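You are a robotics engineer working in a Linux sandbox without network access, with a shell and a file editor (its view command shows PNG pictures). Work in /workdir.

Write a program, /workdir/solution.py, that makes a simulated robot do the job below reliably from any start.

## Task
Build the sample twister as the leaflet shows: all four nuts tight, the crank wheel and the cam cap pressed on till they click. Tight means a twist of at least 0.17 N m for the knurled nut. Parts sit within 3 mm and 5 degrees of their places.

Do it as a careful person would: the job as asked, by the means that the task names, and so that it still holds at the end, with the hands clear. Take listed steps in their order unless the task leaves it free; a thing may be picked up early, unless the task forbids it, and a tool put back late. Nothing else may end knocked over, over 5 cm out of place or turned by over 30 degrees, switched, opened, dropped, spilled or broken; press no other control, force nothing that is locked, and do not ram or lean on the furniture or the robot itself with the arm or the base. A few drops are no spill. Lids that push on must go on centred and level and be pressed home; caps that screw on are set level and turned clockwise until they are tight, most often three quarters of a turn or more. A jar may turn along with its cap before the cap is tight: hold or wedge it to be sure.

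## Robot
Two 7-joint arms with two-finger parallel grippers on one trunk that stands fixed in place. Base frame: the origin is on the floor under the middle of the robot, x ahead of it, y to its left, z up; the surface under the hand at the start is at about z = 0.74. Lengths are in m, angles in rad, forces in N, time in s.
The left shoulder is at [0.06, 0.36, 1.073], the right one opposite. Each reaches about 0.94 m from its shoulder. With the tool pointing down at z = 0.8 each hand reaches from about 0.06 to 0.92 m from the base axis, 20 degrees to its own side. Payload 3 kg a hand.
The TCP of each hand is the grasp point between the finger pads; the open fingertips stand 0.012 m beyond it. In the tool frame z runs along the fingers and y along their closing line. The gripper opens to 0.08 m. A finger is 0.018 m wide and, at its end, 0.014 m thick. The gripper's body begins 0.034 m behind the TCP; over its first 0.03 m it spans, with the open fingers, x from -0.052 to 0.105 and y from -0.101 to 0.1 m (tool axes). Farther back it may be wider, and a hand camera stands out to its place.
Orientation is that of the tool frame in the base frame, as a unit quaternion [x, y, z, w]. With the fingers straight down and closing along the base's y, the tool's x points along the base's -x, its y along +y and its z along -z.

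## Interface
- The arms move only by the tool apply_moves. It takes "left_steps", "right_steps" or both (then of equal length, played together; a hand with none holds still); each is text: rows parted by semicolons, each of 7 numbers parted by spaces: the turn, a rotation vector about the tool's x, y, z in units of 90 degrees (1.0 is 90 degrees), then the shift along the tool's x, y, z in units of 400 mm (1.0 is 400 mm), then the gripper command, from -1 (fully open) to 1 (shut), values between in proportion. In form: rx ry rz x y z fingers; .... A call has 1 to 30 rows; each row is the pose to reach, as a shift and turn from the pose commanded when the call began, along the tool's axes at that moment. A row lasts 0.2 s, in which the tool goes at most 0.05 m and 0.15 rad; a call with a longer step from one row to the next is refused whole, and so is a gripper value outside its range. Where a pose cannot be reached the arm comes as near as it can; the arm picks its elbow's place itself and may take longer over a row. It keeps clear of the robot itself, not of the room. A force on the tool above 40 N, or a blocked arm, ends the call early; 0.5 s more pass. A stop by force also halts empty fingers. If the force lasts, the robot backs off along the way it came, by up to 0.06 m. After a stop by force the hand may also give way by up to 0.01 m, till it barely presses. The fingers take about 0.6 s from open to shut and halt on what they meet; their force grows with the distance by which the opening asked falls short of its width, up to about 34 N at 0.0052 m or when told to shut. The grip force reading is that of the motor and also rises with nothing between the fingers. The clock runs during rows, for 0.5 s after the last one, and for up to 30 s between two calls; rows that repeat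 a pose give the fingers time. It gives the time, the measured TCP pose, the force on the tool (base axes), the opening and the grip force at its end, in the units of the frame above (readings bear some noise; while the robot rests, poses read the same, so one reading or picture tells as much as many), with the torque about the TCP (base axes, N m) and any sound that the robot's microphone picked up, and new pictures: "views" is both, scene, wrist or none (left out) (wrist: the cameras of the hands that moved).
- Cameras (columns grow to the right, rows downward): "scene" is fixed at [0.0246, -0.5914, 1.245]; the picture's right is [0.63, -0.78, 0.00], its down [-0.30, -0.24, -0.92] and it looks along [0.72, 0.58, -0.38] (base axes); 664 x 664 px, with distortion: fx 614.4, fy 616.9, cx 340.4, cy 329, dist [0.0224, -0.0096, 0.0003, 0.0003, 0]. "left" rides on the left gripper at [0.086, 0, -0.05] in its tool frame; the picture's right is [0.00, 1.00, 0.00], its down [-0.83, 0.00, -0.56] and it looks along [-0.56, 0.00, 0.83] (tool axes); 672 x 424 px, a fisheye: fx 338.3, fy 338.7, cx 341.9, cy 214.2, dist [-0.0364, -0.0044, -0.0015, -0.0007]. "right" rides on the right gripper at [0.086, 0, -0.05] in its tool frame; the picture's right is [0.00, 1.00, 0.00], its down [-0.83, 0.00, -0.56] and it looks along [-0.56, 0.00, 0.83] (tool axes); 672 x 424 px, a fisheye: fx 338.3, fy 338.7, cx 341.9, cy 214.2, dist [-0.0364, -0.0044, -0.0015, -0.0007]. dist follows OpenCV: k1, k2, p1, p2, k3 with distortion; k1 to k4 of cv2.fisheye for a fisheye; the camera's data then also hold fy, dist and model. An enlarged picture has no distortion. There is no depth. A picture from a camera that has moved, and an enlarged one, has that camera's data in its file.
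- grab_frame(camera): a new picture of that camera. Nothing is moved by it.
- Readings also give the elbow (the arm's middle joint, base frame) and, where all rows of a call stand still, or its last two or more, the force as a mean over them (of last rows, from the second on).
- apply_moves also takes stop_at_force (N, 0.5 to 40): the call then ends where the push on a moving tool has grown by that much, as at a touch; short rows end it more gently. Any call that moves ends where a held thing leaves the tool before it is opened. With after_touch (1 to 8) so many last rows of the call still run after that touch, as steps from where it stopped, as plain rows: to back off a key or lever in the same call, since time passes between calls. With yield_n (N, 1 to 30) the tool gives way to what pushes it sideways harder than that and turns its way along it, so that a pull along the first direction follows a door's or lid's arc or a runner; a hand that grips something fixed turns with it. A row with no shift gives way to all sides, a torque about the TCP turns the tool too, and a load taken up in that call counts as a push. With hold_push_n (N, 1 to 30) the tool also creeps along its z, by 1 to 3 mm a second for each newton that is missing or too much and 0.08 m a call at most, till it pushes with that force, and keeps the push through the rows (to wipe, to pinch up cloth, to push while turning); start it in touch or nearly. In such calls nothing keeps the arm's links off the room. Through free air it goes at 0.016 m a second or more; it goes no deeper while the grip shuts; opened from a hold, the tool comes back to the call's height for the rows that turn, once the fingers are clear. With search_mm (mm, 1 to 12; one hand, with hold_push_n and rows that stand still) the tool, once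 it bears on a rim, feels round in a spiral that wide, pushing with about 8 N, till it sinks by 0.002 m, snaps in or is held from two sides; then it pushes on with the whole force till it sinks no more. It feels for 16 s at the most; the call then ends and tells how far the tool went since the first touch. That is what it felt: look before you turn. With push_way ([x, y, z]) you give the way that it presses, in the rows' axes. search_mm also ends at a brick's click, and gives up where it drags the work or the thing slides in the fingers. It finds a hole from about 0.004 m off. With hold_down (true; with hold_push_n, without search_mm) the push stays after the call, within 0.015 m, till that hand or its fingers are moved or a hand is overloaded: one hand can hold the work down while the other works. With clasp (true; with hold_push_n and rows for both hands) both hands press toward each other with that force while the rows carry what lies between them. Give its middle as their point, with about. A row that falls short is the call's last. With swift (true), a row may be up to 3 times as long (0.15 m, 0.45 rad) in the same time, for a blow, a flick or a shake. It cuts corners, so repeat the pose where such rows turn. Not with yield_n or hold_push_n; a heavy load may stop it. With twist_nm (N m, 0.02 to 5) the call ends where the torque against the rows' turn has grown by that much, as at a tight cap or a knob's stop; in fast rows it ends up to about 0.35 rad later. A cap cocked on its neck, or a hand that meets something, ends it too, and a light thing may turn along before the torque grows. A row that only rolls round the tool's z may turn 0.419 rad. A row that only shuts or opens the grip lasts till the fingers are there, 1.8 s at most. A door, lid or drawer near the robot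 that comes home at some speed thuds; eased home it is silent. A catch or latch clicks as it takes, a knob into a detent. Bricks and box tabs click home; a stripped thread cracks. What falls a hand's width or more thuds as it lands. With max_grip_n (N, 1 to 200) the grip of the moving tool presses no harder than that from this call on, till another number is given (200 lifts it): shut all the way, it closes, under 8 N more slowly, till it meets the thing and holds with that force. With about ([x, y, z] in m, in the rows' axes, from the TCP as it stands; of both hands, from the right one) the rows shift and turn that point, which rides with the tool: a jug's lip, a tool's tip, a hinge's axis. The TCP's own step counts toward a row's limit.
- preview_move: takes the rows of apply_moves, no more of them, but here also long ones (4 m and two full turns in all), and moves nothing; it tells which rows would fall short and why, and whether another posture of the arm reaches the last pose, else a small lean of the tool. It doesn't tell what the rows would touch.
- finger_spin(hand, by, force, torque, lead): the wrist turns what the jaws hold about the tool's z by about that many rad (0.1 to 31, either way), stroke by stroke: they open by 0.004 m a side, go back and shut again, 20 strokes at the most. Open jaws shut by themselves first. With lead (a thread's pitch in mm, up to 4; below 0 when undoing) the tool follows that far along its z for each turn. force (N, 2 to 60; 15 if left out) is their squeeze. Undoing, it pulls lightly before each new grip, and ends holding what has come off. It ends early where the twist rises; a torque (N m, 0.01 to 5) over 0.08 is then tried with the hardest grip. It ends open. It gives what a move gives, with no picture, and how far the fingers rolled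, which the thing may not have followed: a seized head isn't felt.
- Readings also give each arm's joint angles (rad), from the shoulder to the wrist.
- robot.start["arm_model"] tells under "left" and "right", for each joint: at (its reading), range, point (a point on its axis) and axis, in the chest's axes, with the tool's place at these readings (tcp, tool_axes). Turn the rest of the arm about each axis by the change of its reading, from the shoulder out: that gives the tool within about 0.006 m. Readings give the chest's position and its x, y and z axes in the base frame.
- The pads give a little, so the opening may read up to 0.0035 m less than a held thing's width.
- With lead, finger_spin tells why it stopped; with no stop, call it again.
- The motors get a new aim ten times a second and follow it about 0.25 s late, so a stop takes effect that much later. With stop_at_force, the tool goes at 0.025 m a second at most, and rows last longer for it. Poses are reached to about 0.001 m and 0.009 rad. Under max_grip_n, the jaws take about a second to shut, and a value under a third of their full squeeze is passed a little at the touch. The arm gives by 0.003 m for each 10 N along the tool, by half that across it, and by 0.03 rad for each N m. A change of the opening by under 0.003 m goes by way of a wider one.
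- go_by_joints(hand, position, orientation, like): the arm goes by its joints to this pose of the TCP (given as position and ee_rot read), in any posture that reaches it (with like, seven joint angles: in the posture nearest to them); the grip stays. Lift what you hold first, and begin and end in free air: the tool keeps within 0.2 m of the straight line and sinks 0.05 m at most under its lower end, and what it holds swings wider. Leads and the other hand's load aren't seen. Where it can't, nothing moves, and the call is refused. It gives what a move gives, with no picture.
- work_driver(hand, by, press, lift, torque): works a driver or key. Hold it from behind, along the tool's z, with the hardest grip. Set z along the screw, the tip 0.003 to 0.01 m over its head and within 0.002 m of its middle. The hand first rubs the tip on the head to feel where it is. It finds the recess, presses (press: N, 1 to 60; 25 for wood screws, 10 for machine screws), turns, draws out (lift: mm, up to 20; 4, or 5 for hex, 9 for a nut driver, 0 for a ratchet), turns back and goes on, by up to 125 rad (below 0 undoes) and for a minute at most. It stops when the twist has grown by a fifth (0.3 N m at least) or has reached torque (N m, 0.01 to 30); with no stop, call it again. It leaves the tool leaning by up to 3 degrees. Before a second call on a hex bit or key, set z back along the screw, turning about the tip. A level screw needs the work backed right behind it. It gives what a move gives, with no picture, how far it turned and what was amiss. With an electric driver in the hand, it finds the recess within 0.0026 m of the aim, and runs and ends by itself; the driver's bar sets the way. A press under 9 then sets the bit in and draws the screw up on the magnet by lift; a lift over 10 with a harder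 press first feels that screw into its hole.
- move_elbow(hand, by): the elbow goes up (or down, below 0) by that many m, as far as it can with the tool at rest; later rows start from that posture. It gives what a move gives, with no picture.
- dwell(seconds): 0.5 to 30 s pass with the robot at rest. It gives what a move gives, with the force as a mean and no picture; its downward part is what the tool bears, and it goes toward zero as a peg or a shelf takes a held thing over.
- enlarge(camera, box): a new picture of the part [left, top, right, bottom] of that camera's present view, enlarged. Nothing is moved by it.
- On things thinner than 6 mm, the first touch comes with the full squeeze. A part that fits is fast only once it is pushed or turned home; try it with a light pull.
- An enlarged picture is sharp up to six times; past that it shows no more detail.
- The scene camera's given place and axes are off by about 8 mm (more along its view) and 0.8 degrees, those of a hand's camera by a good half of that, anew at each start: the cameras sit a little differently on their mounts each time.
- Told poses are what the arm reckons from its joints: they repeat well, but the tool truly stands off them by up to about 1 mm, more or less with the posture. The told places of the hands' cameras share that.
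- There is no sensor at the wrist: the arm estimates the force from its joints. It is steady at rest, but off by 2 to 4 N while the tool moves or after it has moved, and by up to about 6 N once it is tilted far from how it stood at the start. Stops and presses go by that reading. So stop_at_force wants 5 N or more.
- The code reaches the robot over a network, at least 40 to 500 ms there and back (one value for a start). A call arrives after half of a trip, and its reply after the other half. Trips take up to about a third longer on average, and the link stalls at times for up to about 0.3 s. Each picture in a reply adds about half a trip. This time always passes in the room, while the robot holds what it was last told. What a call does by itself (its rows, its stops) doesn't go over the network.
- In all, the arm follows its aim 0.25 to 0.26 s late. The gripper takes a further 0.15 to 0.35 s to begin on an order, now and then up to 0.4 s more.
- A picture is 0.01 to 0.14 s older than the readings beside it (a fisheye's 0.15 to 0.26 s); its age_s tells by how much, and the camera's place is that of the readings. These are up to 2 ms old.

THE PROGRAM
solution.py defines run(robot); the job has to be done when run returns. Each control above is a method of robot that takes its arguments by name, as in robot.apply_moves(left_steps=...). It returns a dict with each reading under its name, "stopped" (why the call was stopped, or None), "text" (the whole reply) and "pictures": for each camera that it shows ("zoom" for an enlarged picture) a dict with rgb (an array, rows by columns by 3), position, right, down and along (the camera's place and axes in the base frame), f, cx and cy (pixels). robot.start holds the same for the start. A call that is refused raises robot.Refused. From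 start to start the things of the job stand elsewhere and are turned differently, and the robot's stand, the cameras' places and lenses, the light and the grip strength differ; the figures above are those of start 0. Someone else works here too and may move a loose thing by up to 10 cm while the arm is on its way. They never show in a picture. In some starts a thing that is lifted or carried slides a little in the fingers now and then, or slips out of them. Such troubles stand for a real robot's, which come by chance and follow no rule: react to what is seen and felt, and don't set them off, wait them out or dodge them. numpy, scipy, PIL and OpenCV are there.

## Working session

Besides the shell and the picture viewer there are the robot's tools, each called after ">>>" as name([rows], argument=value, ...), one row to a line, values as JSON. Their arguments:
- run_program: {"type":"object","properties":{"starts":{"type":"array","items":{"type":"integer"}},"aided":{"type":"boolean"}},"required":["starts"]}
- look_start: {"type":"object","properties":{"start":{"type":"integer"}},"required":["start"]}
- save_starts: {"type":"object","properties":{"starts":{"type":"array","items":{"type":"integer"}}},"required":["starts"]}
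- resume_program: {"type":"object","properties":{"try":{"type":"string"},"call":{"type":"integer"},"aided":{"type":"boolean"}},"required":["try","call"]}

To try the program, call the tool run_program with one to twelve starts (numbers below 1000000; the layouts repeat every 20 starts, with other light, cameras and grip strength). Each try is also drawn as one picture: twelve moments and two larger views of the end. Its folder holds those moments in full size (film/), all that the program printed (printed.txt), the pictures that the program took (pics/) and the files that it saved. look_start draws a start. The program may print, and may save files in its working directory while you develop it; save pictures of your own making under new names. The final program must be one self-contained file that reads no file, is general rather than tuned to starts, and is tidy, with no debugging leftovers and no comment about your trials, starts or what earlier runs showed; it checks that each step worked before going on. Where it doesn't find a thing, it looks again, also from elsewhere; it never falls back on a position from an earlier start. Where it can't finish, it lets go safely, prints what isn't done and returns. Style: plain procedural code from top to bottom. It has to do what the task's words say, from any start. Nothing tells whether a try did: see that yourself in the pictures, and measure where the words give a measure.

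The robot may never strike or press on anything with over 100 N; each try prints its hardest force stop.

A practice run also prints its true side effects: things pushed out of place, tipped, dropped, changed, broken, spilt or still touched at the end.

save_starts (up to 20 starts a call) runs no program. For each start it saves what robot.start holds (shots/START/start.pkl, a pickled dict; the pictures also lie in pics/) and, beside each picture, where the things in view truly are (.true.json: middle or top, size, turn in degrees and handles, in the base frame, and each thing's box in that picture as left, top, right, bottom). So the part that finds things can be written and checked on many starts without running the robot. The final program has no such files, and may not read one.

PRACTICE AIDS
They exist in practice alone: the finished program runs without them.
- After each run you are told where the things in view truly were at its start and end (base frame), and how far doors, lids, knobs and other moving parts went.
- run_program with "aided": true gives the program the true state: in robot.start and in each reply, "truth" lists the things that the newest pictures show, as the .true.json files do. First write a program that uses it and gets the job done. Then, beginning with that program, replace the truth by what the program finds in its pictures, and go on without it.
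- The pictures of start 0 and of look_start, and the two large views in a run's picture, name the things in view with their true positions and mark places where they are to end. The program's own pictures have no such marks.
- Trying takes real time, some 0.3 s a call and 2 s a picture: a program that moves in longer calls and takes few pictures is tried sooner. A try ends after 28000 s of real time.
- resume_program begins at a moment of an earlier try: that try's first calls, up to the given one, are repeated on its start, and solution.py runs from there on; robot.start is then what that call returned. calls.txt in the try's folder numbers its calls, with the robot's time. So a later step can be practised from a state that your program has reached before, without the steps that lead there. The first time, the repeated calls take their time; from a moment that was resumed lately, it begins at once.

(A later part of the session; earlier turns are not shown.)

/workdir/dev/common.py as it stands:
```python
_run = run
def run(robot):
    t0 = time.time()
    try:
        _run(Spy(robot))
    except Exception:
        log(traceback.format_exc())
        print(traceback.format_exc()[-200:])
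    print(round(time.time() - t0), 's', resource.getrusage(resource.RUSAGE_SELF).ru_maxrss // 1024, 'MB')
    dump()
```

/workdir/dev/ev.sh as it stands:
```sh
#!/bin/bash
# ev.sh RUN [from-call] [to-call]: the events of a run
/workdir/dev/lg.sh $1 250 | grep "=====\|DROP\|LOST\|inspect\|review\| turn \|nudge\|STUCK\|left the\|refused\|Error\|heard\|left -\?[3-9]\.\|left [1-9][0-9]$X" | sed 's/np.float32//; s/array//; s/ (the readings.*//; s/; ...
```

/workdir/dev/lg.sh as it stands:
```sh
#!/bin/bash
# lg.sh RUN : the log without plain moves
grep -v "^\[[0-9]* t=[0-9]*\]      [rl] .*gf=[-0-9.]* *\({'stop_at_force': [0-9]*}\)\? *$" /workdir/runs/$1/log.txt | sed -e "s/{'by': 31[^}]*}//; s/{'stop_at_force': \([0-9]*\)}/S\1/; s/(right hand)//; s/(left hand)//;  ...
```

```bash
cd /workdir && echo 14; X='\|TRUTH.*\(block\|spring\)' dev/ev.sh 021_start14 | awk '/=====/{n++} n==2||n==4' | awk '/=====/{k=0} k++<14'; echo 17;  X='\|TRUTH.*\(nut\|spring\)' dev/ev.sh 021_start17 | sed -n '/===== nut/,/STUCK/p;/===== spring/,/STUCK/p'
```

```text
14
[94] ===== block
[102] DROP block [ 661 -124 893]
[103] r [ 660 -124 894] yaw=-0.3 w=28 gf=0.1 {'heard': 'thud'} 
[104] LOST block
[105] TRUTH block(690, -124, 762) y-89 t0
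[116] inspect block [ 690 -126 771] ('block(690,-124,740,-89|0.98)', 0.75, ([-0., -0., 1.]))
[117] preview right 4 [ 711 -124 776] [-0. 0. -1.] -179 every row is in reach
[118] preview right 8 [775 -92 776] [ 0. 0. -1.] 60 every row is in reach
[118] turn right 20 pick [ -0. 0. -1. 710 -123 776 ] place [ 0. 0. -1. 775 -92 776 ] [0. 0. 1.]
[130] TRUTH block(786, -74, 762) y150 t0
[135] inspect block [785 -75 762] ('block(786,-74,740,149|0.97)', 0.37, ([-0., 0., 1.]))
[135] LOST block
[147] inspect block [788 -74 773] ('block(786,-74,739,-30|0.96)', 0.38, ([ 0., -0., 1.]))
[160] inspect block [785 -71 769] ('block(768,-62,743,-30|0.35)', 0.11, ([-0.51, 0.02, 0.86]))
[427] ===== spring
[435] DROP spring [683 263 880 ]
[436] l [683 263 879] yaw=-89 w=26 gf=0.1 {'heard': 'thud'} 
[437] LOST spring
[438] TRUTH spring(685, 208, 750) y2 t90
[449] inspect spring [682 206 754] ('spring(684,207,750,-99|0.47)', 0.14, ([ 0.01, -0.1 , -0.99]))
[455] inspect spring [667 208 778] ('spring(685,207,750,-101|0.45)', 0.08, ([ 0.03, -0.21, -0.98]))
[461] inspect spring [648 184 750 ] ('spring(672,180,758,-1.5|0.16)', -0.76, ([-0.87, -0.11, 0.47]))
[473] inspect spring [688 205 755] ('spring(685,207,750,-118|0.49)', 0.08, ([-0.03, 0.12, -0.99]))
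[479] inspect spring [655 183 749] ('spring(658,158,769,7.6|0.30)', -0.7, ([ 0.48, 0.44, -0.76]))
[485] inspect spring [697 214 777] ('spring(685,207,750,-131|0.48)', 0.06, ([-0.04, 0.11, -0.99]))
[497] inspect spring [682 205 755] ('spring(684,207,750,75|0.49)', 0.17, ([-0.02, 0.12, -0.99]))
[503] inspect spring [666 211 779] ('spring(685,207,750,100|0.47)', 0.11, ([-0.02, -0.3 , -0.95]))
[509] inspect spring [656 181 750] ('spring(671,190,765,108|0.16)', -0.63, ([ 0.7 , -0.58, 0.42]))
17
[336] ===== nut
[344] DROP nut [688 -77 880 ]
[345] r [688 -77 880] yaw=-29 w=31 gf=0.1 {'heard': 'thud'} 
[346] LOST nut
[347] TRUTH nut(853, -111, 752) y-175 t90
[377] inspect nut [ 852 -113 753] ('nut(851,-104,752,27|0.85)', 0.93, ([0.4 , 0.92, 0. ]))
[378] preview right 4 [ 852 -116 760] [ 0.13 0.22 -0.97] 94 right hand would fall short: row 2 (row 2: the arm is stretched; short by 0.013 
[379] preview right 4 [ 852 -116 760] [ 0.13 0.22 -0.97] 94 right hand would fall short: row 2 (row 2: the arm is stretched; short by 0.013 
[380] preview right 4 [ 852 -116 760] [ 0.13 0.22 -0.97] -86 right hand would fall short: row 2, 3 (row 2: the arm is stretched; short by 0.
[381] preview right 4 [ 852 -116 760] [ 0.13 0.22 -0.97] -86 right hand would fall short: row 2, 3 (row 2: the arm is stretched; short by 0.
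[382] preview right 4 [ 851 -111 761] [ 0.12 0.32 -0.94] 94 right hand would fall short: row 2 (row 2: the arm is stretched; short by 0.014 
[383] preview right 4 [ 851 -111 761] [ 0.12 0.32 -0.94] -86 right hand would fall short: row 2, 3 (row 2: the arm is stretched; short by 0.
[384] preview right 4 [ 851 -111 761] [ 0.12 0.32 -0.94] -86 right hand would fall short: row 2, 3 (row 2: the arm is stretched; short by 0.
[385] preview right 4 [ 851 -111 761] [ 0.12 0.32 -0.94] 94 right hand would fall short: row 2 (row 2: the arm is stretched; short by 0.014 
[386] preview right 4 [ 851 -112 761] [ 0.09 0.51 -0.86] -86 right hand would fall short: row 2, 3 (row 2: the arm is stretched; short by 0.
[387] preview right 4 [ 851 -112 761] [ 0.09 0.51 -0.86] -86 right hand would fall short: row 2, 3 (row 2: the arm is stretched; short by 0.
[388] preview right 4 [ 852 -116 760] [ 0.13 0.22 -0.97] 94 right hand would fall short: row 2 (row 2: the arm is stretched; short by 0.013 
[389] preview right 4 [ 852 -116 760] [ 0.13 0.22 -0.97] 94 right hand would fall short: row 2 (row 2: the arm is stretched; short by 0.013 
[390] preview right 4 [ 852 -116 760] [ 0.13 0.22 -0.97] -86 right hand would fall short: row 2, 3 (row 2: the arm is stretched; short by 0.
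[391] preview right 4 [ 852 -116 760] [ 0.13 0.22 -0.97] -86 right hand would fall short: row 2, 3 (row 2: the arm is stretched; short by 0.
[392] preview right 4 [ 851 -111 761] [ 0.12 0.32 -0.94] 94 right hand would fall short: row 2 (row 2: the arm is stretched; short by 0.014 
[393] preview right 4 [ 851 -111 761] [ 0.12 0.32 -0.94] -86 right hand would fall short: row 2, 3 (row 2: the arm is stretched; short by 0.
[394] preview right 4 [ 851 -111 761] [ 0.12 0.32 -0.94] 94 right hand would fall short: row 2 (row 2: the arm is stretched; short by 0.014 
[395] preview right 4 [ 851 -111 761] [ 0.12 0.32 -0.94] -86 right hand would fall short: row 2, 3 (row 2: the arm is stretched; short by 0.
[396] preview right 4 [ 851 -113 761] [ 0.08 0.59 -0.8 ] -86 right hand would fall short: row 2, 3, 4 (row 2: the arm is stretched; short by
[397] preview right 4 [ 851 -112 761] [ 0.09 0.51 -0.86] -86 right hand would fall short: row 2, 3 (row 2: the arm is stretched; short by 0.
[398] preview right 4 [ 851 -112 761] [ 0.09 0.51 -0.86] -86 right hand would fall short: row 2, 3 (row 2: the arm is stretched; short by 0.
[399] preview right 4 [ 851 -111 761] [ 0.1 0.41 -0.9 ] -86 right hand would fall short: row 2, 3 (row 2: the arm is stretched; short by 0.0
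[400] preview right 4 [ 851 -111 761] [ 0.1 0.41 -0.9 ] -86 right hand would fall short: row 2, 3 (row 2: the arm is stretched; short by 0.0
[401] preview right 4 [ 852 -116 760] [ 0.13 0.22 -0.97] 94 right hand would fall short: row 2 (row 2: the arm is stretched; short by 0.013 
[402] preview right 4 [ 852 -116 760] [ 0.13 0.22 -0.97] -86 right hand would fall short: row 2, 3 (row 2: the arm is stretched; short by 0.
[403] preview right 4 [ 851 -113 761] [ 0.08 0.59 -0.8 ] -86 right hand would fall short: row 2, 3, 4 (row 2: the arm is stretched; short by
[404] preview right 4 [ 851 -111 761] [ 0.12 0.32 -0.94] -86 right hand would fall short: row 2, 3 (row 2: the arm is stretched; short by 0.
[405] preview right 4 [ 851 -111 761] [ 0.1 0.41 -0.9 ] -86 right hand would fall short: row 2, 3 (row 2: the arm is stretched; short by 0.0
[406] preview right 4 [ 851 -111 761] [ 0.12 0.32 -0.94] -86 right hand would fall short: row 2, 3 (row 2: the arm is stretched; short by 0.
[407] preview right 4 [ 851 -111 761] [ 0.12 0.32 -0.94] 94 right hand would fall short: row 2 (row 2: the arm is stretched; short by 0.014 
[408] preview right 4 [ 852 -116 760] [ 0.13 0.22 -0.97] -86 right hand would fall short: row 2, 3 (row 2: the arm is stretched; short by 0.
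[409] preview right 4 [ 852 -116 760] [ 0.13 0.22 -0.97] -86 right hand would fall short: row 2, 3 (row 2: the arm is stretched; short by 0.
[410] preview right 4 [ 851 -112 761] [ 0.09 0.51 -0.86] -86 right hand would fall short: row 2, 3 (row 2: the arm is stretched; short by 0.
[411] preview right 4 [ 851 -112 761] [ 0.09 0.51 -0.86] -86 right hand would fall short: row 2, 3 (row 2: the arm is stretched; short by 0.
[412] preview right 4 [ 851 -113 761] [ 0.08 0.59 -0.8 ] -86 right hand would fall short: row 2, 3 (row 2: the arm is stretched; short by 0.
[413] preview right 4 [ 851 -113 761] [ 0.08 0.59 -0.8 ] -86 right hand would fall short: row 2, 3, 4 (row 2: the arm is stretched; short by
[414] preview right 5 [ 812 -126 766] [ 0.5 0. -0.87] 0 right hand would fall short: row 2, 3 (row 2: the arm is stretched; short by 0.029 m
[415] preview right 5 [ 839 -115 766] [ 0.5 0. -0.87] 0 right hand would fall short: row 2, 3 (row 2: the arm is stretched; short by 0.029 m
[416] preview right 5 [ 839 -112 766] [ 0.5 0. -0.87] 0 right hand would fall short: row 2, 3 (row 2: the arm is stretched; short by 0.026 m
[417] preview right 5 [ 840 -119 766] [ 0.5 0. -0.87] 0 right hand would fall short: row 2, 3 (row 2: the arm is stretched; short by 0.03 m 
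[418] preview right 5 [ 841 -110 766] [ 0.5 0. -0.87] 0 right hand would fall short: row 2, 3 (row 2: the arm is stretched; short by 0.021 m
[419] preview right 5 [ 842 -121 766] [ 0.5 0. -0.87] 0 right hand would fall short: row 2 (row 2: the arm is stretched; short by 0.028 m an
[420] preview right 5 [ 843 -118 766] [ 0.43 -0.25 -0.87] -30 right hand would fall short: row 2, 3 (row 2: the arm is stretched; short by 0
[421] preview right 5 [ 843 -104 766] [ 0.43 -0.25 -0.87] -30 right hand would fall short: row 2 (row 2: the arm is stretched; short by 0.01
[422] preview right 5 [ 842 -107 766] [ 0.5 0. -0.87] 0 right hand would fall short: row 2 (row 2: the arm is stretched; short by 0.016 m an
[423] preview right 5 [ 847 -121 766] [ 0.43 -0.25 -0.87] -30 right hand would fall short: row 2 (row 2: the arm is stretched; short by 0.02
[424] preview right 5 [ 846 -124 766] [ 0.5 0. -0.87] 0 right hand would fall short: row 2 (row 2: the arm is stretched; short by 0.02 m and
[425] preview right 5 [ 844 -101 766] [ 0.43 -0.25 -0.87] -30 right hand would fall short: row 2 (row 2: the arm is stretched; short by 0.01
[426] preview right 5 [ 851 -119 766] [ 0.43 -0.25 -0.87] -30 right hand would fall short: row 2 (row 2: the arm is stretched; short by 0.01
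[427] preview right 5 [ 851 -122 766] [ 0.5 0. -0.87] 0 right hand would fall short: row 2 (row 2: the arm is stretched; short by 0.008 m an
[428] preview right 5 [ 784 -138 766] [ 0.5 0. -0.87] 0 right hand would fall short: row 2, 3 (row 2: the arm is stretched; short by 0.029 m
[429] preview right 5 [ 854 -116 766] [ 0.43 -0.25 -0.87] -30 every row is in reach
[429] nudge right [831 -90 755 ] [ 21 -21 -0. ] -30 30
[435] TRUTH nut(871, -126, 752) y-172 t90
[446] inspect nut [ 871 -128 753 ] ('nut(869,-120,752,95|0.86)', 0.94, ([ 1. , 0.04, -0. ]))
[447] preview right 5 [ 828 -127 766] [ 0.5 0. -0.87] 0 right hand would fall short: row 2, 3 (row 2: the arm is stretched; short by 0.034 m
[448] preview right 5 [ 858 -127 766] [ 0.5 0. -0.87] 0 right hand would fall short: row 2, 3 (row 2: the arm is stretched; short by 0.034 m
[449] preview right 5 [ 858 -130 766] [ 0.5 0. -0.87] 0 right hand would fall short: row 2, 3 (row 2: the arm is stretched; short by 0.033 m
[450] preview right 5 [ 868 -118 766] [ 0.43 -0.25 -0.87] -30 right hand would fall short: row 2 (row 2: the arm is stretched; short by 0.01
[451] preview right 5 [ 873 -131 766] [ 0.43 -0.25 -0.87] -30 right hand would fall short: row 2 (row 2: the arm is stretched; short by 0.01
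[452] preview right 5 [ 872 -134 766] [ 0.5 0. -0.87] 0 right hand would fall short: row 2 (row 2: the arm is stretched; short by 0.011 m an
[453] preview right 5 [ 870 -120 766] [ 0.43 -0.25 -0.87] -30 every row is in reach
[453] nudge right [ 846 -151 755] [21 21 0. ] -30 30
[459] TRUTH nut(897, -110, 752) y-178 t90
[470] inspect nut [ 897 -113 753] ('nut(896,-104,752,-72|0.88)', 0.97, ([-0.96, 0.27, 0. ]))
[471] preview right 5 [ 895 -122 766] [ 0.5 0. -0.87] 0 right hand would fall short: row 2, 3 (row 2: the arm is stretched; short by 0.047 m
[472] preview right 5 [ 897 -119 766] [ 0.5 0. -0.87] 0 right hand would fall short: row 2, 3 (row 2: the arm is stretched; short by 0.043 m
[473] preview right 5 [ 895 -108 766] [ 0.5 0. -0.87] 0 right hand would fall short: row 2 (row 2: the arm is stretched; short by 0.028 m an
[474] preview right 5 [ 898 -115 766] [ 0.5 0. -0.87] 0 right hand would fall short: row 2 (row 2: the arm is stretched; short by 0.036 m an
[475] preview right 5 [ 896 -110 766] [ 0.5 0. -0.87] 0 right hand would fall short: row 2 (row 2: the arm is stretched; short by 0.028 m an
[475] STUCK a nut lies where it cannot be taken
[519] ===== spring
[527] DROP spring [725 72 880 ]
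[528] l [725 72 879] yaw=-91 w=26 gf=0.1 {'heard': 'thud'} 
[529] LOST spring
[531] TRUTH spring(725, 74, 750) y179 t90
[542] inspect spring [722 73 754] ('spring(725,73,750,-90|0.56)', 0.24, ([-0.03, -0.33, 0.94]))
[542] STUCK a spring lies where it cannot be taken
```

```bash
cd /workdir && X='\|TRUTH.*\(cover\|cap\)' dev/ev.sh 021_start18 | awk '/=====/{n++} n==5||/===== cap/{p=1} /===== slide/{p=0} p' | awk '/=====/{k=0} k++<24'
```

```text
[271] ===== cover
[279] DROP cover [638 -76 887]
[281] LOST cover
[282] TRUTH cover(562, -152, 750) y88 t90
[293] inspect cover [ 564 -148 759] ('cover(552,-147,749,-22|0.93)', 0.79, ([-1., 0., 0.]))
[294] preview right 4 [ 554 -173 756] [ 0.25 0.62 -0.74] -112 every row is in reach
[295] preview right 8 [ 734 -195 813] [ 0.74 -0. -0.67] 0 every row is in reach
[295] turn right 22 pick [ 0.25 0.62 -0.74 553 -172 756] place [ 0.74 -0. -0.67 733 -195 813] [-0. -1. 0.]
[302] r [ 579 -174 923] yaw=-95 w=0.0 gf=23 {'heard': 'thud, thud'} row 8 : the held thing left the tool
[302] LOST cover
[304] TRUTH cover(391, -176, 11) y51 t0
[315] inspect cover [643 -53 755] ('cover(670,-56,749,-93|0.00)', -0.56, ([0.02, 1. , 0.04]))
[328] inspect cover [645 -56 772] ('cover(639,-53,739,-3.5|0.12)', 0.06, ([-0.01, -0.01, 1. ]))
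[341] inspect cover [637 -45 760] ('cover(641,-43,768,-101|0.05)', -0.46, ([0.38, 0.61, 0.7 ]))
[347] inspect cover [609 -54 816] ('cover(618,-64,784,173|0.15)', 0.05, ([-0.06, 1. , -0. ]))
[378] inspect cover [612 137 762] ('cover(601,148,750,176|0.26)', -0.74, ([1. , 0.01, 0.02]))
[384] inspect cover [641 69 774] ('cover(656,67,776,32|0.09)', -0.31, ([ 0.79, -0.53, -0.31]))
[412] review spring(655,429,758,86|0.48) spring(655,429,758,87|0.54)
[418] inspect cover [630 311 751] ('cover(648,302,762,-160|0.27)', 0.09, ([-0.91, 0.38, -0.16]))
[424] inspect cover [689 335 763] ('cover(691,299,766,25|0.37)', 0.16, ([ 0.88, -0.46, -0.11]))
[430] inspect cover [678 263 765] ('cover(670,306,770,176|0.47)', -0.02, ([-0.32, 0.04, 0.95]))
[442] review spring(655,429,758,87|0.48) spring(655,429,758,84|0.47)
[461] inspect cover [643 -53 753] ('cover(639,-39,769,-86|0.05)', -0.55, ([-0.54, 0.62, 0.58]))
[473] inspect cover [642 -57 772] None
[760] ===== cap
[768] DROP cap [821 295 839]
[770] LOST cap
[772] TRUTH cap(819, 296, 757) y-93 t0
[783] inspect cap [818 295 756 ] ('cap(819,296,749,-118|0.96)', 1.05, ([-0., 0., 1.]))
[791] TRUTH cap(620, 143, 847) y-68 t0
[798] left 9.4 off aim [ 0.02 -0.73 -9.44 0.03 -0.42 0.11]
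[800] TRUTH cap(619, 143, 849) y-68 t2
[807] left 8.7 off aim [-0.18 -0.35 -8.73 0.06 -0.09 -0.12]
[816] left 8.5 off aim [-0.33 -0.17 -8.55 0.3 -0.18 -0.24]
[825] left 8.2 off aim [ 0.03 -0.48 -8.24 0.16 -0.31 0.32]
[834] left 8.4 off aim [-0.47 0.03 -8.39 0.04 0.22 0.05]
[843] left 8.4 off aim [-0.01 -0.04 -8.44 -0.01 0.05 0.32]
[844] STUCK a cap does not go on
```

```bash
cd /workdir; ls; ls src dev; wc -l src/*.py; cat dev/build.sh
```

```text
__pycache__
dev
pics
runs
shots
solution.py
src
start0
dev:
build.sh
common.py
dims.json
dims.py
ev.sh
exp.py
fit2.py
fit3.py
fit4.py
geo.py
hooks.py
lab.py
lg.sh
lib0.py
off.py
plain.py
sheet.py
slid.py
t.py
t2.py
t3.py
t4.py
t4b.py
t4c.py
t5.py
t6.py
t7.py
t8.py
v.py

src:
a_base.py
b_motion.py
c_vision.py
d_find.py
e_bed.py
f_lost.py
g_grip.py
h_mount.py
i_build.py
  333 src/a_base.py
   92 src/b_motion.py
  346 src/c_vision.py
  221 src/d_find.py
  103 src/e_bed.py
  214 src/f_lost.py
  321 src/g_grip.py
  186 src/h_mount.py
   59 src/i_build.py
 1875 total
#!/bin/bash
# build.sh [devfile]: without a dev file, the final program
cd /workdir
if [ -n "$1" ]; then cat src/*.py dev/hooks.py dev/common.py "$1" > solution.py; else cat src/*.py | grep -v "^ *log(" > solution.py; fi
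python3 -m py_compile solution.py && wc -l solution.py
```

```bash
cd /workdir; cat src/a_*.py src/b_*.py
```

```text
"""Builds the sample twister. Lengths are in mm, angles in degrees, poses are 4 x 4 matrices."""
import time
from contextlib import suppress
from functools import cache
from itertools import islice, product

import cv2
import numpy as np
from numpy.linalg import inv, norm
from scipy.linalg import block_diag
from scipy.ndimage import gaussian_filter
from scipy.spatial import KDTree
from scipy.spatial.transform import Rotation

HANDS = ("left", "right")
SIDE = {"left": 1, "right": -1}
TABLE = 740.0            # height of the bench top
BOARD = 9.0              # thickness of the boards that the parts lie on
FINGERTIP = 12.0         # the fingertips stand this far beyond the TCP
X, Y, Z = np.eye(3)

state = {}               # the robot, its last readings and all that has been seen of the bench


class Lost(Exception):
    """A part is not where it was thought to be, in the fingers or on the bench."""


class Stuck(Exception):
    """The job cannot be taken further."""


# ---------------------------------------------------------------- geometry

def pose(place=(0, 0, 0), turn=None):
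    T = np.eye(4)
    T[:3, 3] = place
    if turn is not None:
        T[:3, :3] = turn
    return T


def rot(axis, angle):
    return Rotation.from_euler(axis, angle, degrees=True).as_matrix()


def from_vector(v):
    return pose(v[:3], Rotation.from_rotvec(v[3:], degrees=True).as_matrix())


def to_vector(T):
    return np.r_[T[:3, 3], Rotation.from_matrix(T[:3, :3]).as_rotvec(degrees=True)]


def carry_points(T, points):
    return np.asarray(points, float) @ T[:3, :3].T + T[:3, 3]


def raised(T, height):
    return pose((0, 0, height)) @ T


def wrap(angle):
    return (angle + 180) % 360 - 180


def yaw_of(T):
    return np.degrees(np.arctan2(T[1, 0] - T[0, 1], T[0, 0] + T[1, 1]))


def hand_pose(place, yaw=0, lean=0):
    """Fingers down. At yaw 0 they close along y with the camera at -x; lean points them to +x."""
    return pose(place, rot("z", yaw) @ rot("y", -lean) @ np.diag([-1.0, 1, -1]))


def hand_yaw(T):
    return np.degrees(np.arctan2(-T[0, 1], T[1, 1]))


# ---------------------------------------------------------------- shapes of the parts
# A shape is a list of (form, a, b, radius). Boxes, whose edges are rounded by the radius, and rods
# are solid and show all their edges. A slab is a box that shows only its outline, a core is a box
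# without edges, a tube is a rod that shows only its flanks, and lines and rims are edges alone.

BOXES, RODS = ("box", "slab", "core"), ("rod", "tube")


def piece(form, a, b, radius=0.0):
    return [(form, np.array(a, float), np.array(b, float), radius)]


def box(x0, x1, y0, y1, z0, z1, form="box", rounding=0.5):
    return piece(form, (x0, y0, z0), (x1, y1, z1), rounding)


def post(x, y, z0, z1, radius, form="rod"):
    return piece(form, (x, y, z0), (x, y, z1), radius)


def axle(x0, x1, radius, z=0, form="rod"):
    return piece(form, (x0, 0, z), (x1, 0, z), radius)


def rim(x, y, z, radius, axis=Z):
    return piece("rim", (x, y, z), axis, radius)


def lines(*points):
    return [p for a, b in zip(points, points[1:]) for p in piece("line", a, b)]


def bearing_half(height, notch_z, notch_way):
    """A bar with two stud holes and a half-round seat in its top (-1) or bottom (1)."""
    arc = [(13.4 * np.cos(a), notch_z + notch_way * 13.4 * np.sin(a)) for a in np.linspace(0, np.pi, 11)]
    flat_z = height - notch_z
    profile = [(42, notch_z)] + arc + [(-42, notch_z), (-42, flat_z), (42, flat_z), (42, notch_z)]
    shape = box(-10, 10, -42, 42, *sorted((flat_z, notch_z + notch_way * 13.3)), "core")
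    for s in (-1, 1):
        shape += box(-10, 10, *sorted((13.3 * s, 42 * s)), 0, height, "core")
        shape += lines(*[(10 * s, y, z) for y, z in profile])
        shape += rim(0, 30 * s, height, 3.4) + rim(0, 30 * s, 0, 3.4)
        for y, z in ((42, 0), (42, height), (13.3, notch_z)):
            shape += lines((-10, y * s, z), (10, y * s, z))
    return shape


def coil(way):
    """The outer edge of the spring's last turn at one of its ends."""
    return lines(*[(way * (17.2 - 4.6 * a / np.pi / 2), -way * 9.3 * np.sin(a), -9.3 * np.cos(a))
                   for a in np.linspace(0, 2 * np.pi, 15)])


HOOK = [(-65, 0, 0), (-80, 0, 0), (-85, 4.6, 0), (-90, 1, 0), (-87.5, -5, 0)]
STUDS = [(x, y) for x in (60, 125) for y in (30, -30)]
STUD_TOP = 96.0
DECK = 16.0              # top of the bed's plate
PIN = -18.2              # y of the pin on the slide

SHAPES = {
    "bed": box(-145.4, 145.4, -52.3, 52.3, 2.1, DECK, "slab", 4.2)
    + box(-138, -129.8, -48.5, 26.5, DECK, 27.1, rounding=1.3)
    + box(-130, -52.5, -48.5, -40.5, DECK, 27.1, rounding=1.3)
    + box(-130, -52.5, 18.1, 26.5, DECK, 27.1, rounding=1.3)
    + box(-17.4, -5.2, -14.7, 14.7, DECK, 40, rounding=1.3)
    + box(-53.5, -17.4, -14.7, -10.5, DECK, 23.7, rounding=1.3)
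    + box(-53.5, -17.4, 10.5, 14.7, DECK, 23.7, rounding=1.3)
    + [p for x, y in STUDS for p in post(x, y, DECK, 95, 3, "tube") + rim(x, y, STUD_TOP, 2)],
    "block": bearing_half(44, 44, -1),
    "cover": bearing_half(22, 0, 1),
    "shaft": axle(-64.9, 62.3, 7) + axle(62.3, 75.7, 4) + rim(76.9, 0, 0, 2.8, X)
    + [p for a, b in zip(HOOK, HOOK[1:]) for p in piece("tube", a, b, 1.25)]
    + [p for s in (-1, 1) for p in axle(*sorted((24.5 * s, 40.7 * s)), 13) + rim(41.8 * s, 0, 0, 12, X)
       + axle(*sorted((19.1 * s, 20.8 * s)), 15.45) + rim(17.9 * s, 0, 0, 14.2, X)],
    "nut": post(0, 0, 5.5, 14.85, 12.35) + post(0, 0, 0, 5.5, 7)
    + rim(0, 0, 0, 4) + rim(0, 0, 15.6, 11.5) + rim(0, 0, 15.6, 4.05) + rim(0, 0, 14.85, 3.2),
    "wheel": axle(0, 12.5, 29.05) + axle(12.5, 17.3, 7.1) + axle(12.5, 43.5, 4.9, z=-20)
    + rim(0, 0, 0, 4, X),
    "slide": box(-37.5, 37.5, -29, 29, 0, 36, rounding=1.4) + box(-30, 36.6, 11.9, 29, 35.5, 51.8)
    + box(-30.3, 30.3, -6.6, -3.3, 35.5, 38.6, rounding=0.2)
    + box(-30.4, -25.8, -1.7, 11.9, 35.5, 40.6, rounding=0.2) + box(25.8, 30.4, -1.7, 11.9, 35.5, 40.6, rounding=0.2)
    + post(0, PIN, 35.5, 39.1, 9) + post(0, PIN, 39.1, 64, 4) + rim(0, PIN, 65.3, 2.8),
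    "spring": axle(-12.6, 12.6, 9.6, form="tube") + coil(-1) + coil(1),
    "jaw": box(-25, 25, -6.6, 6.6, 0, 15.8, rounding=1.3),
    "lever": post(0, 0, 0, 13.4, 15) + rim(0, 0, 13.4, 4.3) + rim(0, 0, 0, 4.3)
    + piece("tube", (0, -15, 7), (0, -26, 7), 4.5) + piece("rod", (0, -26.1, 7), (0, -66.4, 7), 7),
    "cap": post(0, 0, 0, 13.5, 8.95) + post(0, 0, 13.5, 15.5, 6.8, "tube") + rim(0, 0, 15.6, 7) + rim(0, 0, 0, 4.5),
}

# The colour of each part, points inside it that show that colour, and the turn about its own z
# after which it looks the same (0 for any turn).
LOOKS = {
    "bed": ("blue", [(x, y, 14) for x in (-100, -30, 20, 90, 135) for y in (-25, 0, 38)], 360),
    "block": ("grey", [(x, y, 43) for x in (-5, 5) for y in (-38, -20, 20, 38)], 180),
    "cover": ("grey", [(x, y, 21) for x in (-5, 5) for y in (-38, -15, 15, 38)], 180),
    "shaft": ("grey", [(x, 0, 2) for x in (-56, -33, -8, 0, 8, 33, 54)]
              + [(x, y, 0) for x in (66, 70, 74) for y in (-2.2, 2.2)], 360),
    "nut": ("brass", [(6, 0, 11), (-6, 0, 11), (0, 6, 11), (0, -6, 11)], 0),
    "wheel": ("red", [(6, y, z) for y in (-16, 0, 16) for z in (0, 16)], 360),
    "slide": ("blue", [(x, y, 25) for x in (-30, -18, 18, 30) for y in (-24, -16)], 360),
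    "spring": ("dark", [(x, y, 0) for x in (-10, 0, 10) for y in (-4, 4)], 180),
    "jaw": ("brass", [(x, 0, 9) for x in (-20, -10, 0, 10, 20)], 180),
    "lever": ("grey", [(9, 0, 12), (-9, 0, 12), (0, 9, 12), (0, -33, 8), (0, -46, 8), (0, -59, 8)], 360),
    "cap": ("dark", [(4, 0, 9), (-4, 0, 9), (0, 4, 9), (0, -4, 9)], 0),
}
ROUND = {"shaft": 0, "wheel": 0, "spring": 0, "nut": 2, "cap": 2}      # round about this one of their axes
AXIS_HEIGHT = {"shaft": 15.5, "wheel": 29.1, "spring": 9.6}    # these have their origin on their axis

# Log(red / green) and log(blue / green) of the materials, in a picture that is balanced for white.
TINTS = {"green": (-0.15, -0.135), "wood": (0.15, -0.32), "brass": (0.24, -0.8), "red": (0.65, -0.1),
         "blue": (-0.22, 0.18), "grey": (0.03, -0.05)}


def finger_shape(opening):
    shape = []
    for s in (-1, 1):
        for half, thickness, z0, z1 in ((9, 15, -6, FINGERTIP), (10, 21, -14, -5), (11, 28, -40, -13)):
            shape += box(-half, half, *sorted((s * opening / 2, s * (opening / 2 + thickness))), z0, z1, "core")
    return shape


def hand_shape(opening):
    """What the camera sees of its own hand, in the tool frame."""
    return finger_shape(opening) + box(-22, 22, -102, 102, -65, -34, "core")


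def gripper_shape(opening):
    """The hand, the box on its back, the camera and the wrist, in the tool frame."""
    return (hand_shape(opening) + box(-32, 32, -104, 104, -110, -64, "core")
            + box(-52, -21, -17, 17, -110, -40, "core") + box(66, 106, -19, 19, -110, -33, "core")
            + box(-60, 60, -60, 60, -260, -110, "core"))


def solids(shape):
    return [solid for solid in shape if solid[0] in BOXES + RODS]


def corners(shape, grow=0.0):
    """The corners of the boxes of a shape and points round the ends of its rods."""
    points = []
    for form, a, b, radius in solids(shape):
        if form in BOXES:
            points.append(np.stack(np.meshgrid(*np.c_[a - grow, b + grow]), -1).reshape(8, 3))
        else:
            axis = (b - a) / norm(b - a)
            points += [end + (radius + grow) * circle(axis, 16) for end in (a - grow * axis, b + grow * axis)]
    return np.vstack(points)


def circle(axis, count):
    """Unit vectors evenly spread round an axis."""
    u = np.cross(axis, Z if abs(axis[2]) < 0.9 else X)
    u /= norm(u)
    angle = np.linspace(0, 2 * np.pi, count, endpoint=False)[:, None]
    return np.cos(angle) * u + np.sin(angle) * np.cross(axis, u)


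@cache
def middle_of(kind):
    points = corners(SHAPES[kind])
    return (points.min(0) + points.max(0)) / 2


@cache
def radius_of(kind):
    """The radius of the ball round a part's middle that holds all of it."""
    return norm(corners(SHAPES[kind]) - middle_of(kind), axis=1).max()


@cache
def twins(kind):
    """The turns of a part that make no difference to the twister."""
    turns = [pose(turn=rot("z", yaw)) for yaw in range(0, 360, LOOKS[kind][2] or 15)]
    if kind in AXIS_HEIGHT:
        turns = [turn @ pose(turn=rot("x", roll)) for turn in turns for roll in range(0, 360, 15)]
    if kind in ("jaw", "lever"):
        flip = pose(middle_of(kind), rot("y", 180)) @ pose(-middle_of(kind))
        turns += [turn @ flip for turn in turns]
    return turns


def outline(shape, eye, spacing):
    """Points on the edges of a shape as seen from eye, and the edges' directions there."""
    points, ways = [], []

    def add_line(a, b):
        length = norm(b - a)
        count = max(1, int(length / spacing))
        share = 0.5 + ((np.arange(count) + 0.5) / count - 0.5) * max(0.5, 1 - 1.5 / length)
        points.append(a + share[:, None] * (b - a))
        ways.append(np.tile((b - a) / length, (count, 1)))

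    def add_circle(centre, axis, radius):
        spokes = circle(axis, max(12, int(6.3 * radius / spacing)))
        points.append(centre + radius * spokes)
        ways.append(np.cross(axis, spokes))

    for form, a, b, radius in shape:
        if form == "line":
            add_line(a, b)
        elif form == "rim":
            add_circle(a, b, radius)
        elif form in ("box", "slab"):
            for i, j, k in ((0, 1, 2), (1, 2, 0), (2, 0, 1)):
                for signs in ((-1, -1), (-1, 1), (1, -1), (1, 1)):
                    inner = ((a + b) / 2)[[j, k]] + signs * ((b - a)[[j, k]] / 2 - radius)
                    facing = signs * (eye[[j, k]] - inner)
                    if facing.max() > 0 and (form == "box" or facing.min() < 0):
                        out = abs(facing[::-1]) if facing.min() < 0 else np.ones(2)
                        start, end = a.copy(), b.copy()
                        start[[j, k]] = end[[j, k]] = inner + radius * (signs * out) / norm(out)
                        add_line(start, end)
        elif form in RODS:
            axis = (b - a) / norm(b - a)
            out = eye - a - axis * ((eye - a) @ axis)
            if norm(out) > radius:
                cos = radius / norm(out)
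                out = out / norm(out)
                for s in (-1, 1):
                    flank = radius * (cos * out + s * np.sqrt(1 - cos ** 2) * np.cross(axis, out))
                    add_line(a + flank, b + flank)
            if form == "rod":
                add_circle(a, axis, radius)
                add_circle(b, axis, radius)
    return np.vstack(points), np.vstack(ways)


def hidden(shape, points, eye, skin=0.25):
    """Which points the solids of a shape hide from eye; skin shrinks the solids."""
    rays = eye - points
    lengths = norm(rays, axis=1)
    rays = rays / lengths[:, None] + 1e-9
    covered = np.zeros(len(points), bool)
    for form, a, b, radius in shape:
        if form in BOXES:
            shrink = skin + 0.3 * radius * (form != "core")
            t0, t1 = (a + shrink - points) / rays, (b - shrink - points) / rays
            enter, leave = np.minimum(t0, t1).max(1), np.maximum(t0, t1).min(1)
        elif form in RODS:
            height = norm(b - a)
            axis = (b - a) / height
            along, speed = (points - a) @ axis, rays @ axis
            p, w = points - a - along[:, None] * axis, rays - speed[:, None] * axis
            ww, pw = (w * w).sum(1) + 1e-12, (p * w).sum(1)
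            root = np.sqrt(np.maximum(pw ** 2 - ww * ((p * p).sum(1) - (radius - skin) ** 2), 0))
            t0, t1 = (skin - along) / speed, (height - skin - along) / speed
            enter = np.maximum((-pw - root) / ww, np.minimum(t0, t1))
            leave = np.minimum((-pw + root) / ww, np.maximum(t0, t1))
        else:
            continue
        covered |= (leave > np.maximum(enter, 0)) & (enter < lengths)
    return covered


# ---------------------------------------------------------------- moving the arms

def command(control, **arguments):
    """Calls one of the robot's controls and keeps the readings that it returns."""
    reply = getattr(state["robot"], control)(**arguments)
    state["readings"].update(reply)
    state["heard"] += reply.get("heard") or ""
    return reply


def tool(hand):
    readings = state["readings"]
    return pose(np.array(readings[hand + "_position"]) * 1000,
                Rotation.from_quat(readings[hand + "_ee_rot"]).as_matrix())


def opening(hand):
    return state["readings"][hand + "_grip_width"] * 1000


def force(hand):
    return np.array(state["readings"][hand + "_force"])


def path_rows(start, goals, step, turn):
    rows = []
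    for goal in goals:
        change = to_vector(inv(start) @ goal)
        count = int(np.ceil(max(norm(change[:3]) / step, norm(change[3:]) / turn) - 1e-6))
        rows += [start @ from_vector(change * (i + 1) / count) for i in range(count)]
        start = goal
    return rows or [start]


def rows_text(hand, start, rows):
    texts, turn = [], np.zeros(3)
    for row in rows:
        shift, short = np.split(to_vector(inv(start) @ row), 2)
        turn = min(short, short * (1 - 360 / (norm(short) + 1e-9)), key=lambda way: norm(way - turn))
        texts.append(" ".join(f"{v:.6f}" for v in (*turn / 90, *shift / 400, 1 - state["fingers"][hand] / 40)))
    return "; ".join(texts)


def move(hand, *goals, step=45.0, turn=8.0, rest=0, **options):
    """Leads the TCP through the goals, step mm and turn degrees a row. Tells why it stopped early."""
    start = tool(hand)
    rows = path_rows(start, goals, step, turn)
    rows += rows[-1:] * rest
    for first in range(0, len(rows), 30):
        batch = rows[first:first + 30]
        reply = command("apply_moves", **{hand + "_steps": rows_text(hand, start, batch)}, **options)
        if opening(hand) < state["gripped"][hand] - 5 or "left the tool" in (reply["stopped"] or ""):
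            if state["gripped"][hand]:
                raise Lost
        if reply["stopped"]:
            return reply["stopped"]
        start = batch[-1]
    return None


def ease_off(hand, aim):
    """Takes the strain off an arm that has been held back from its aim."""
    move(hand, tool(hand) @ inv(aim) @ tool(hand))


def set_fingers(hand, width, **options):
    """Opens the fingers to a width, or shuts them with 0, and returns the width that they reach."""
    state["fingers"][hand], state["gripped"][hand] = min(width, 80), 0
    move(hand, tool(hand), **options)
    return opening(hand)


def can_follow(hand, goals):
    """Whether the arm would reach all of the goals, one after the other."""
    try:
        reply = state["robot"].preview_move(**{hand + "_steps": rows_text(hand, tool(hand), goals)})
    except state["robot"].Refused:
        return False
    return "every row is in reach" in reply["text"]


def shoulder(hand):
    return np.array([60, 360 * SIDE[hand], 1073])


def within_reach(hand, T):
    to_wrist = carry_points(T, (0, 0, -210)) - shoulder(hand)
    along = to_wrist @ T[:3, 2]
    across = norm(to_wrist - along * T[:3, 2])
    return np.hypot(along, across - 88) < 715
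```

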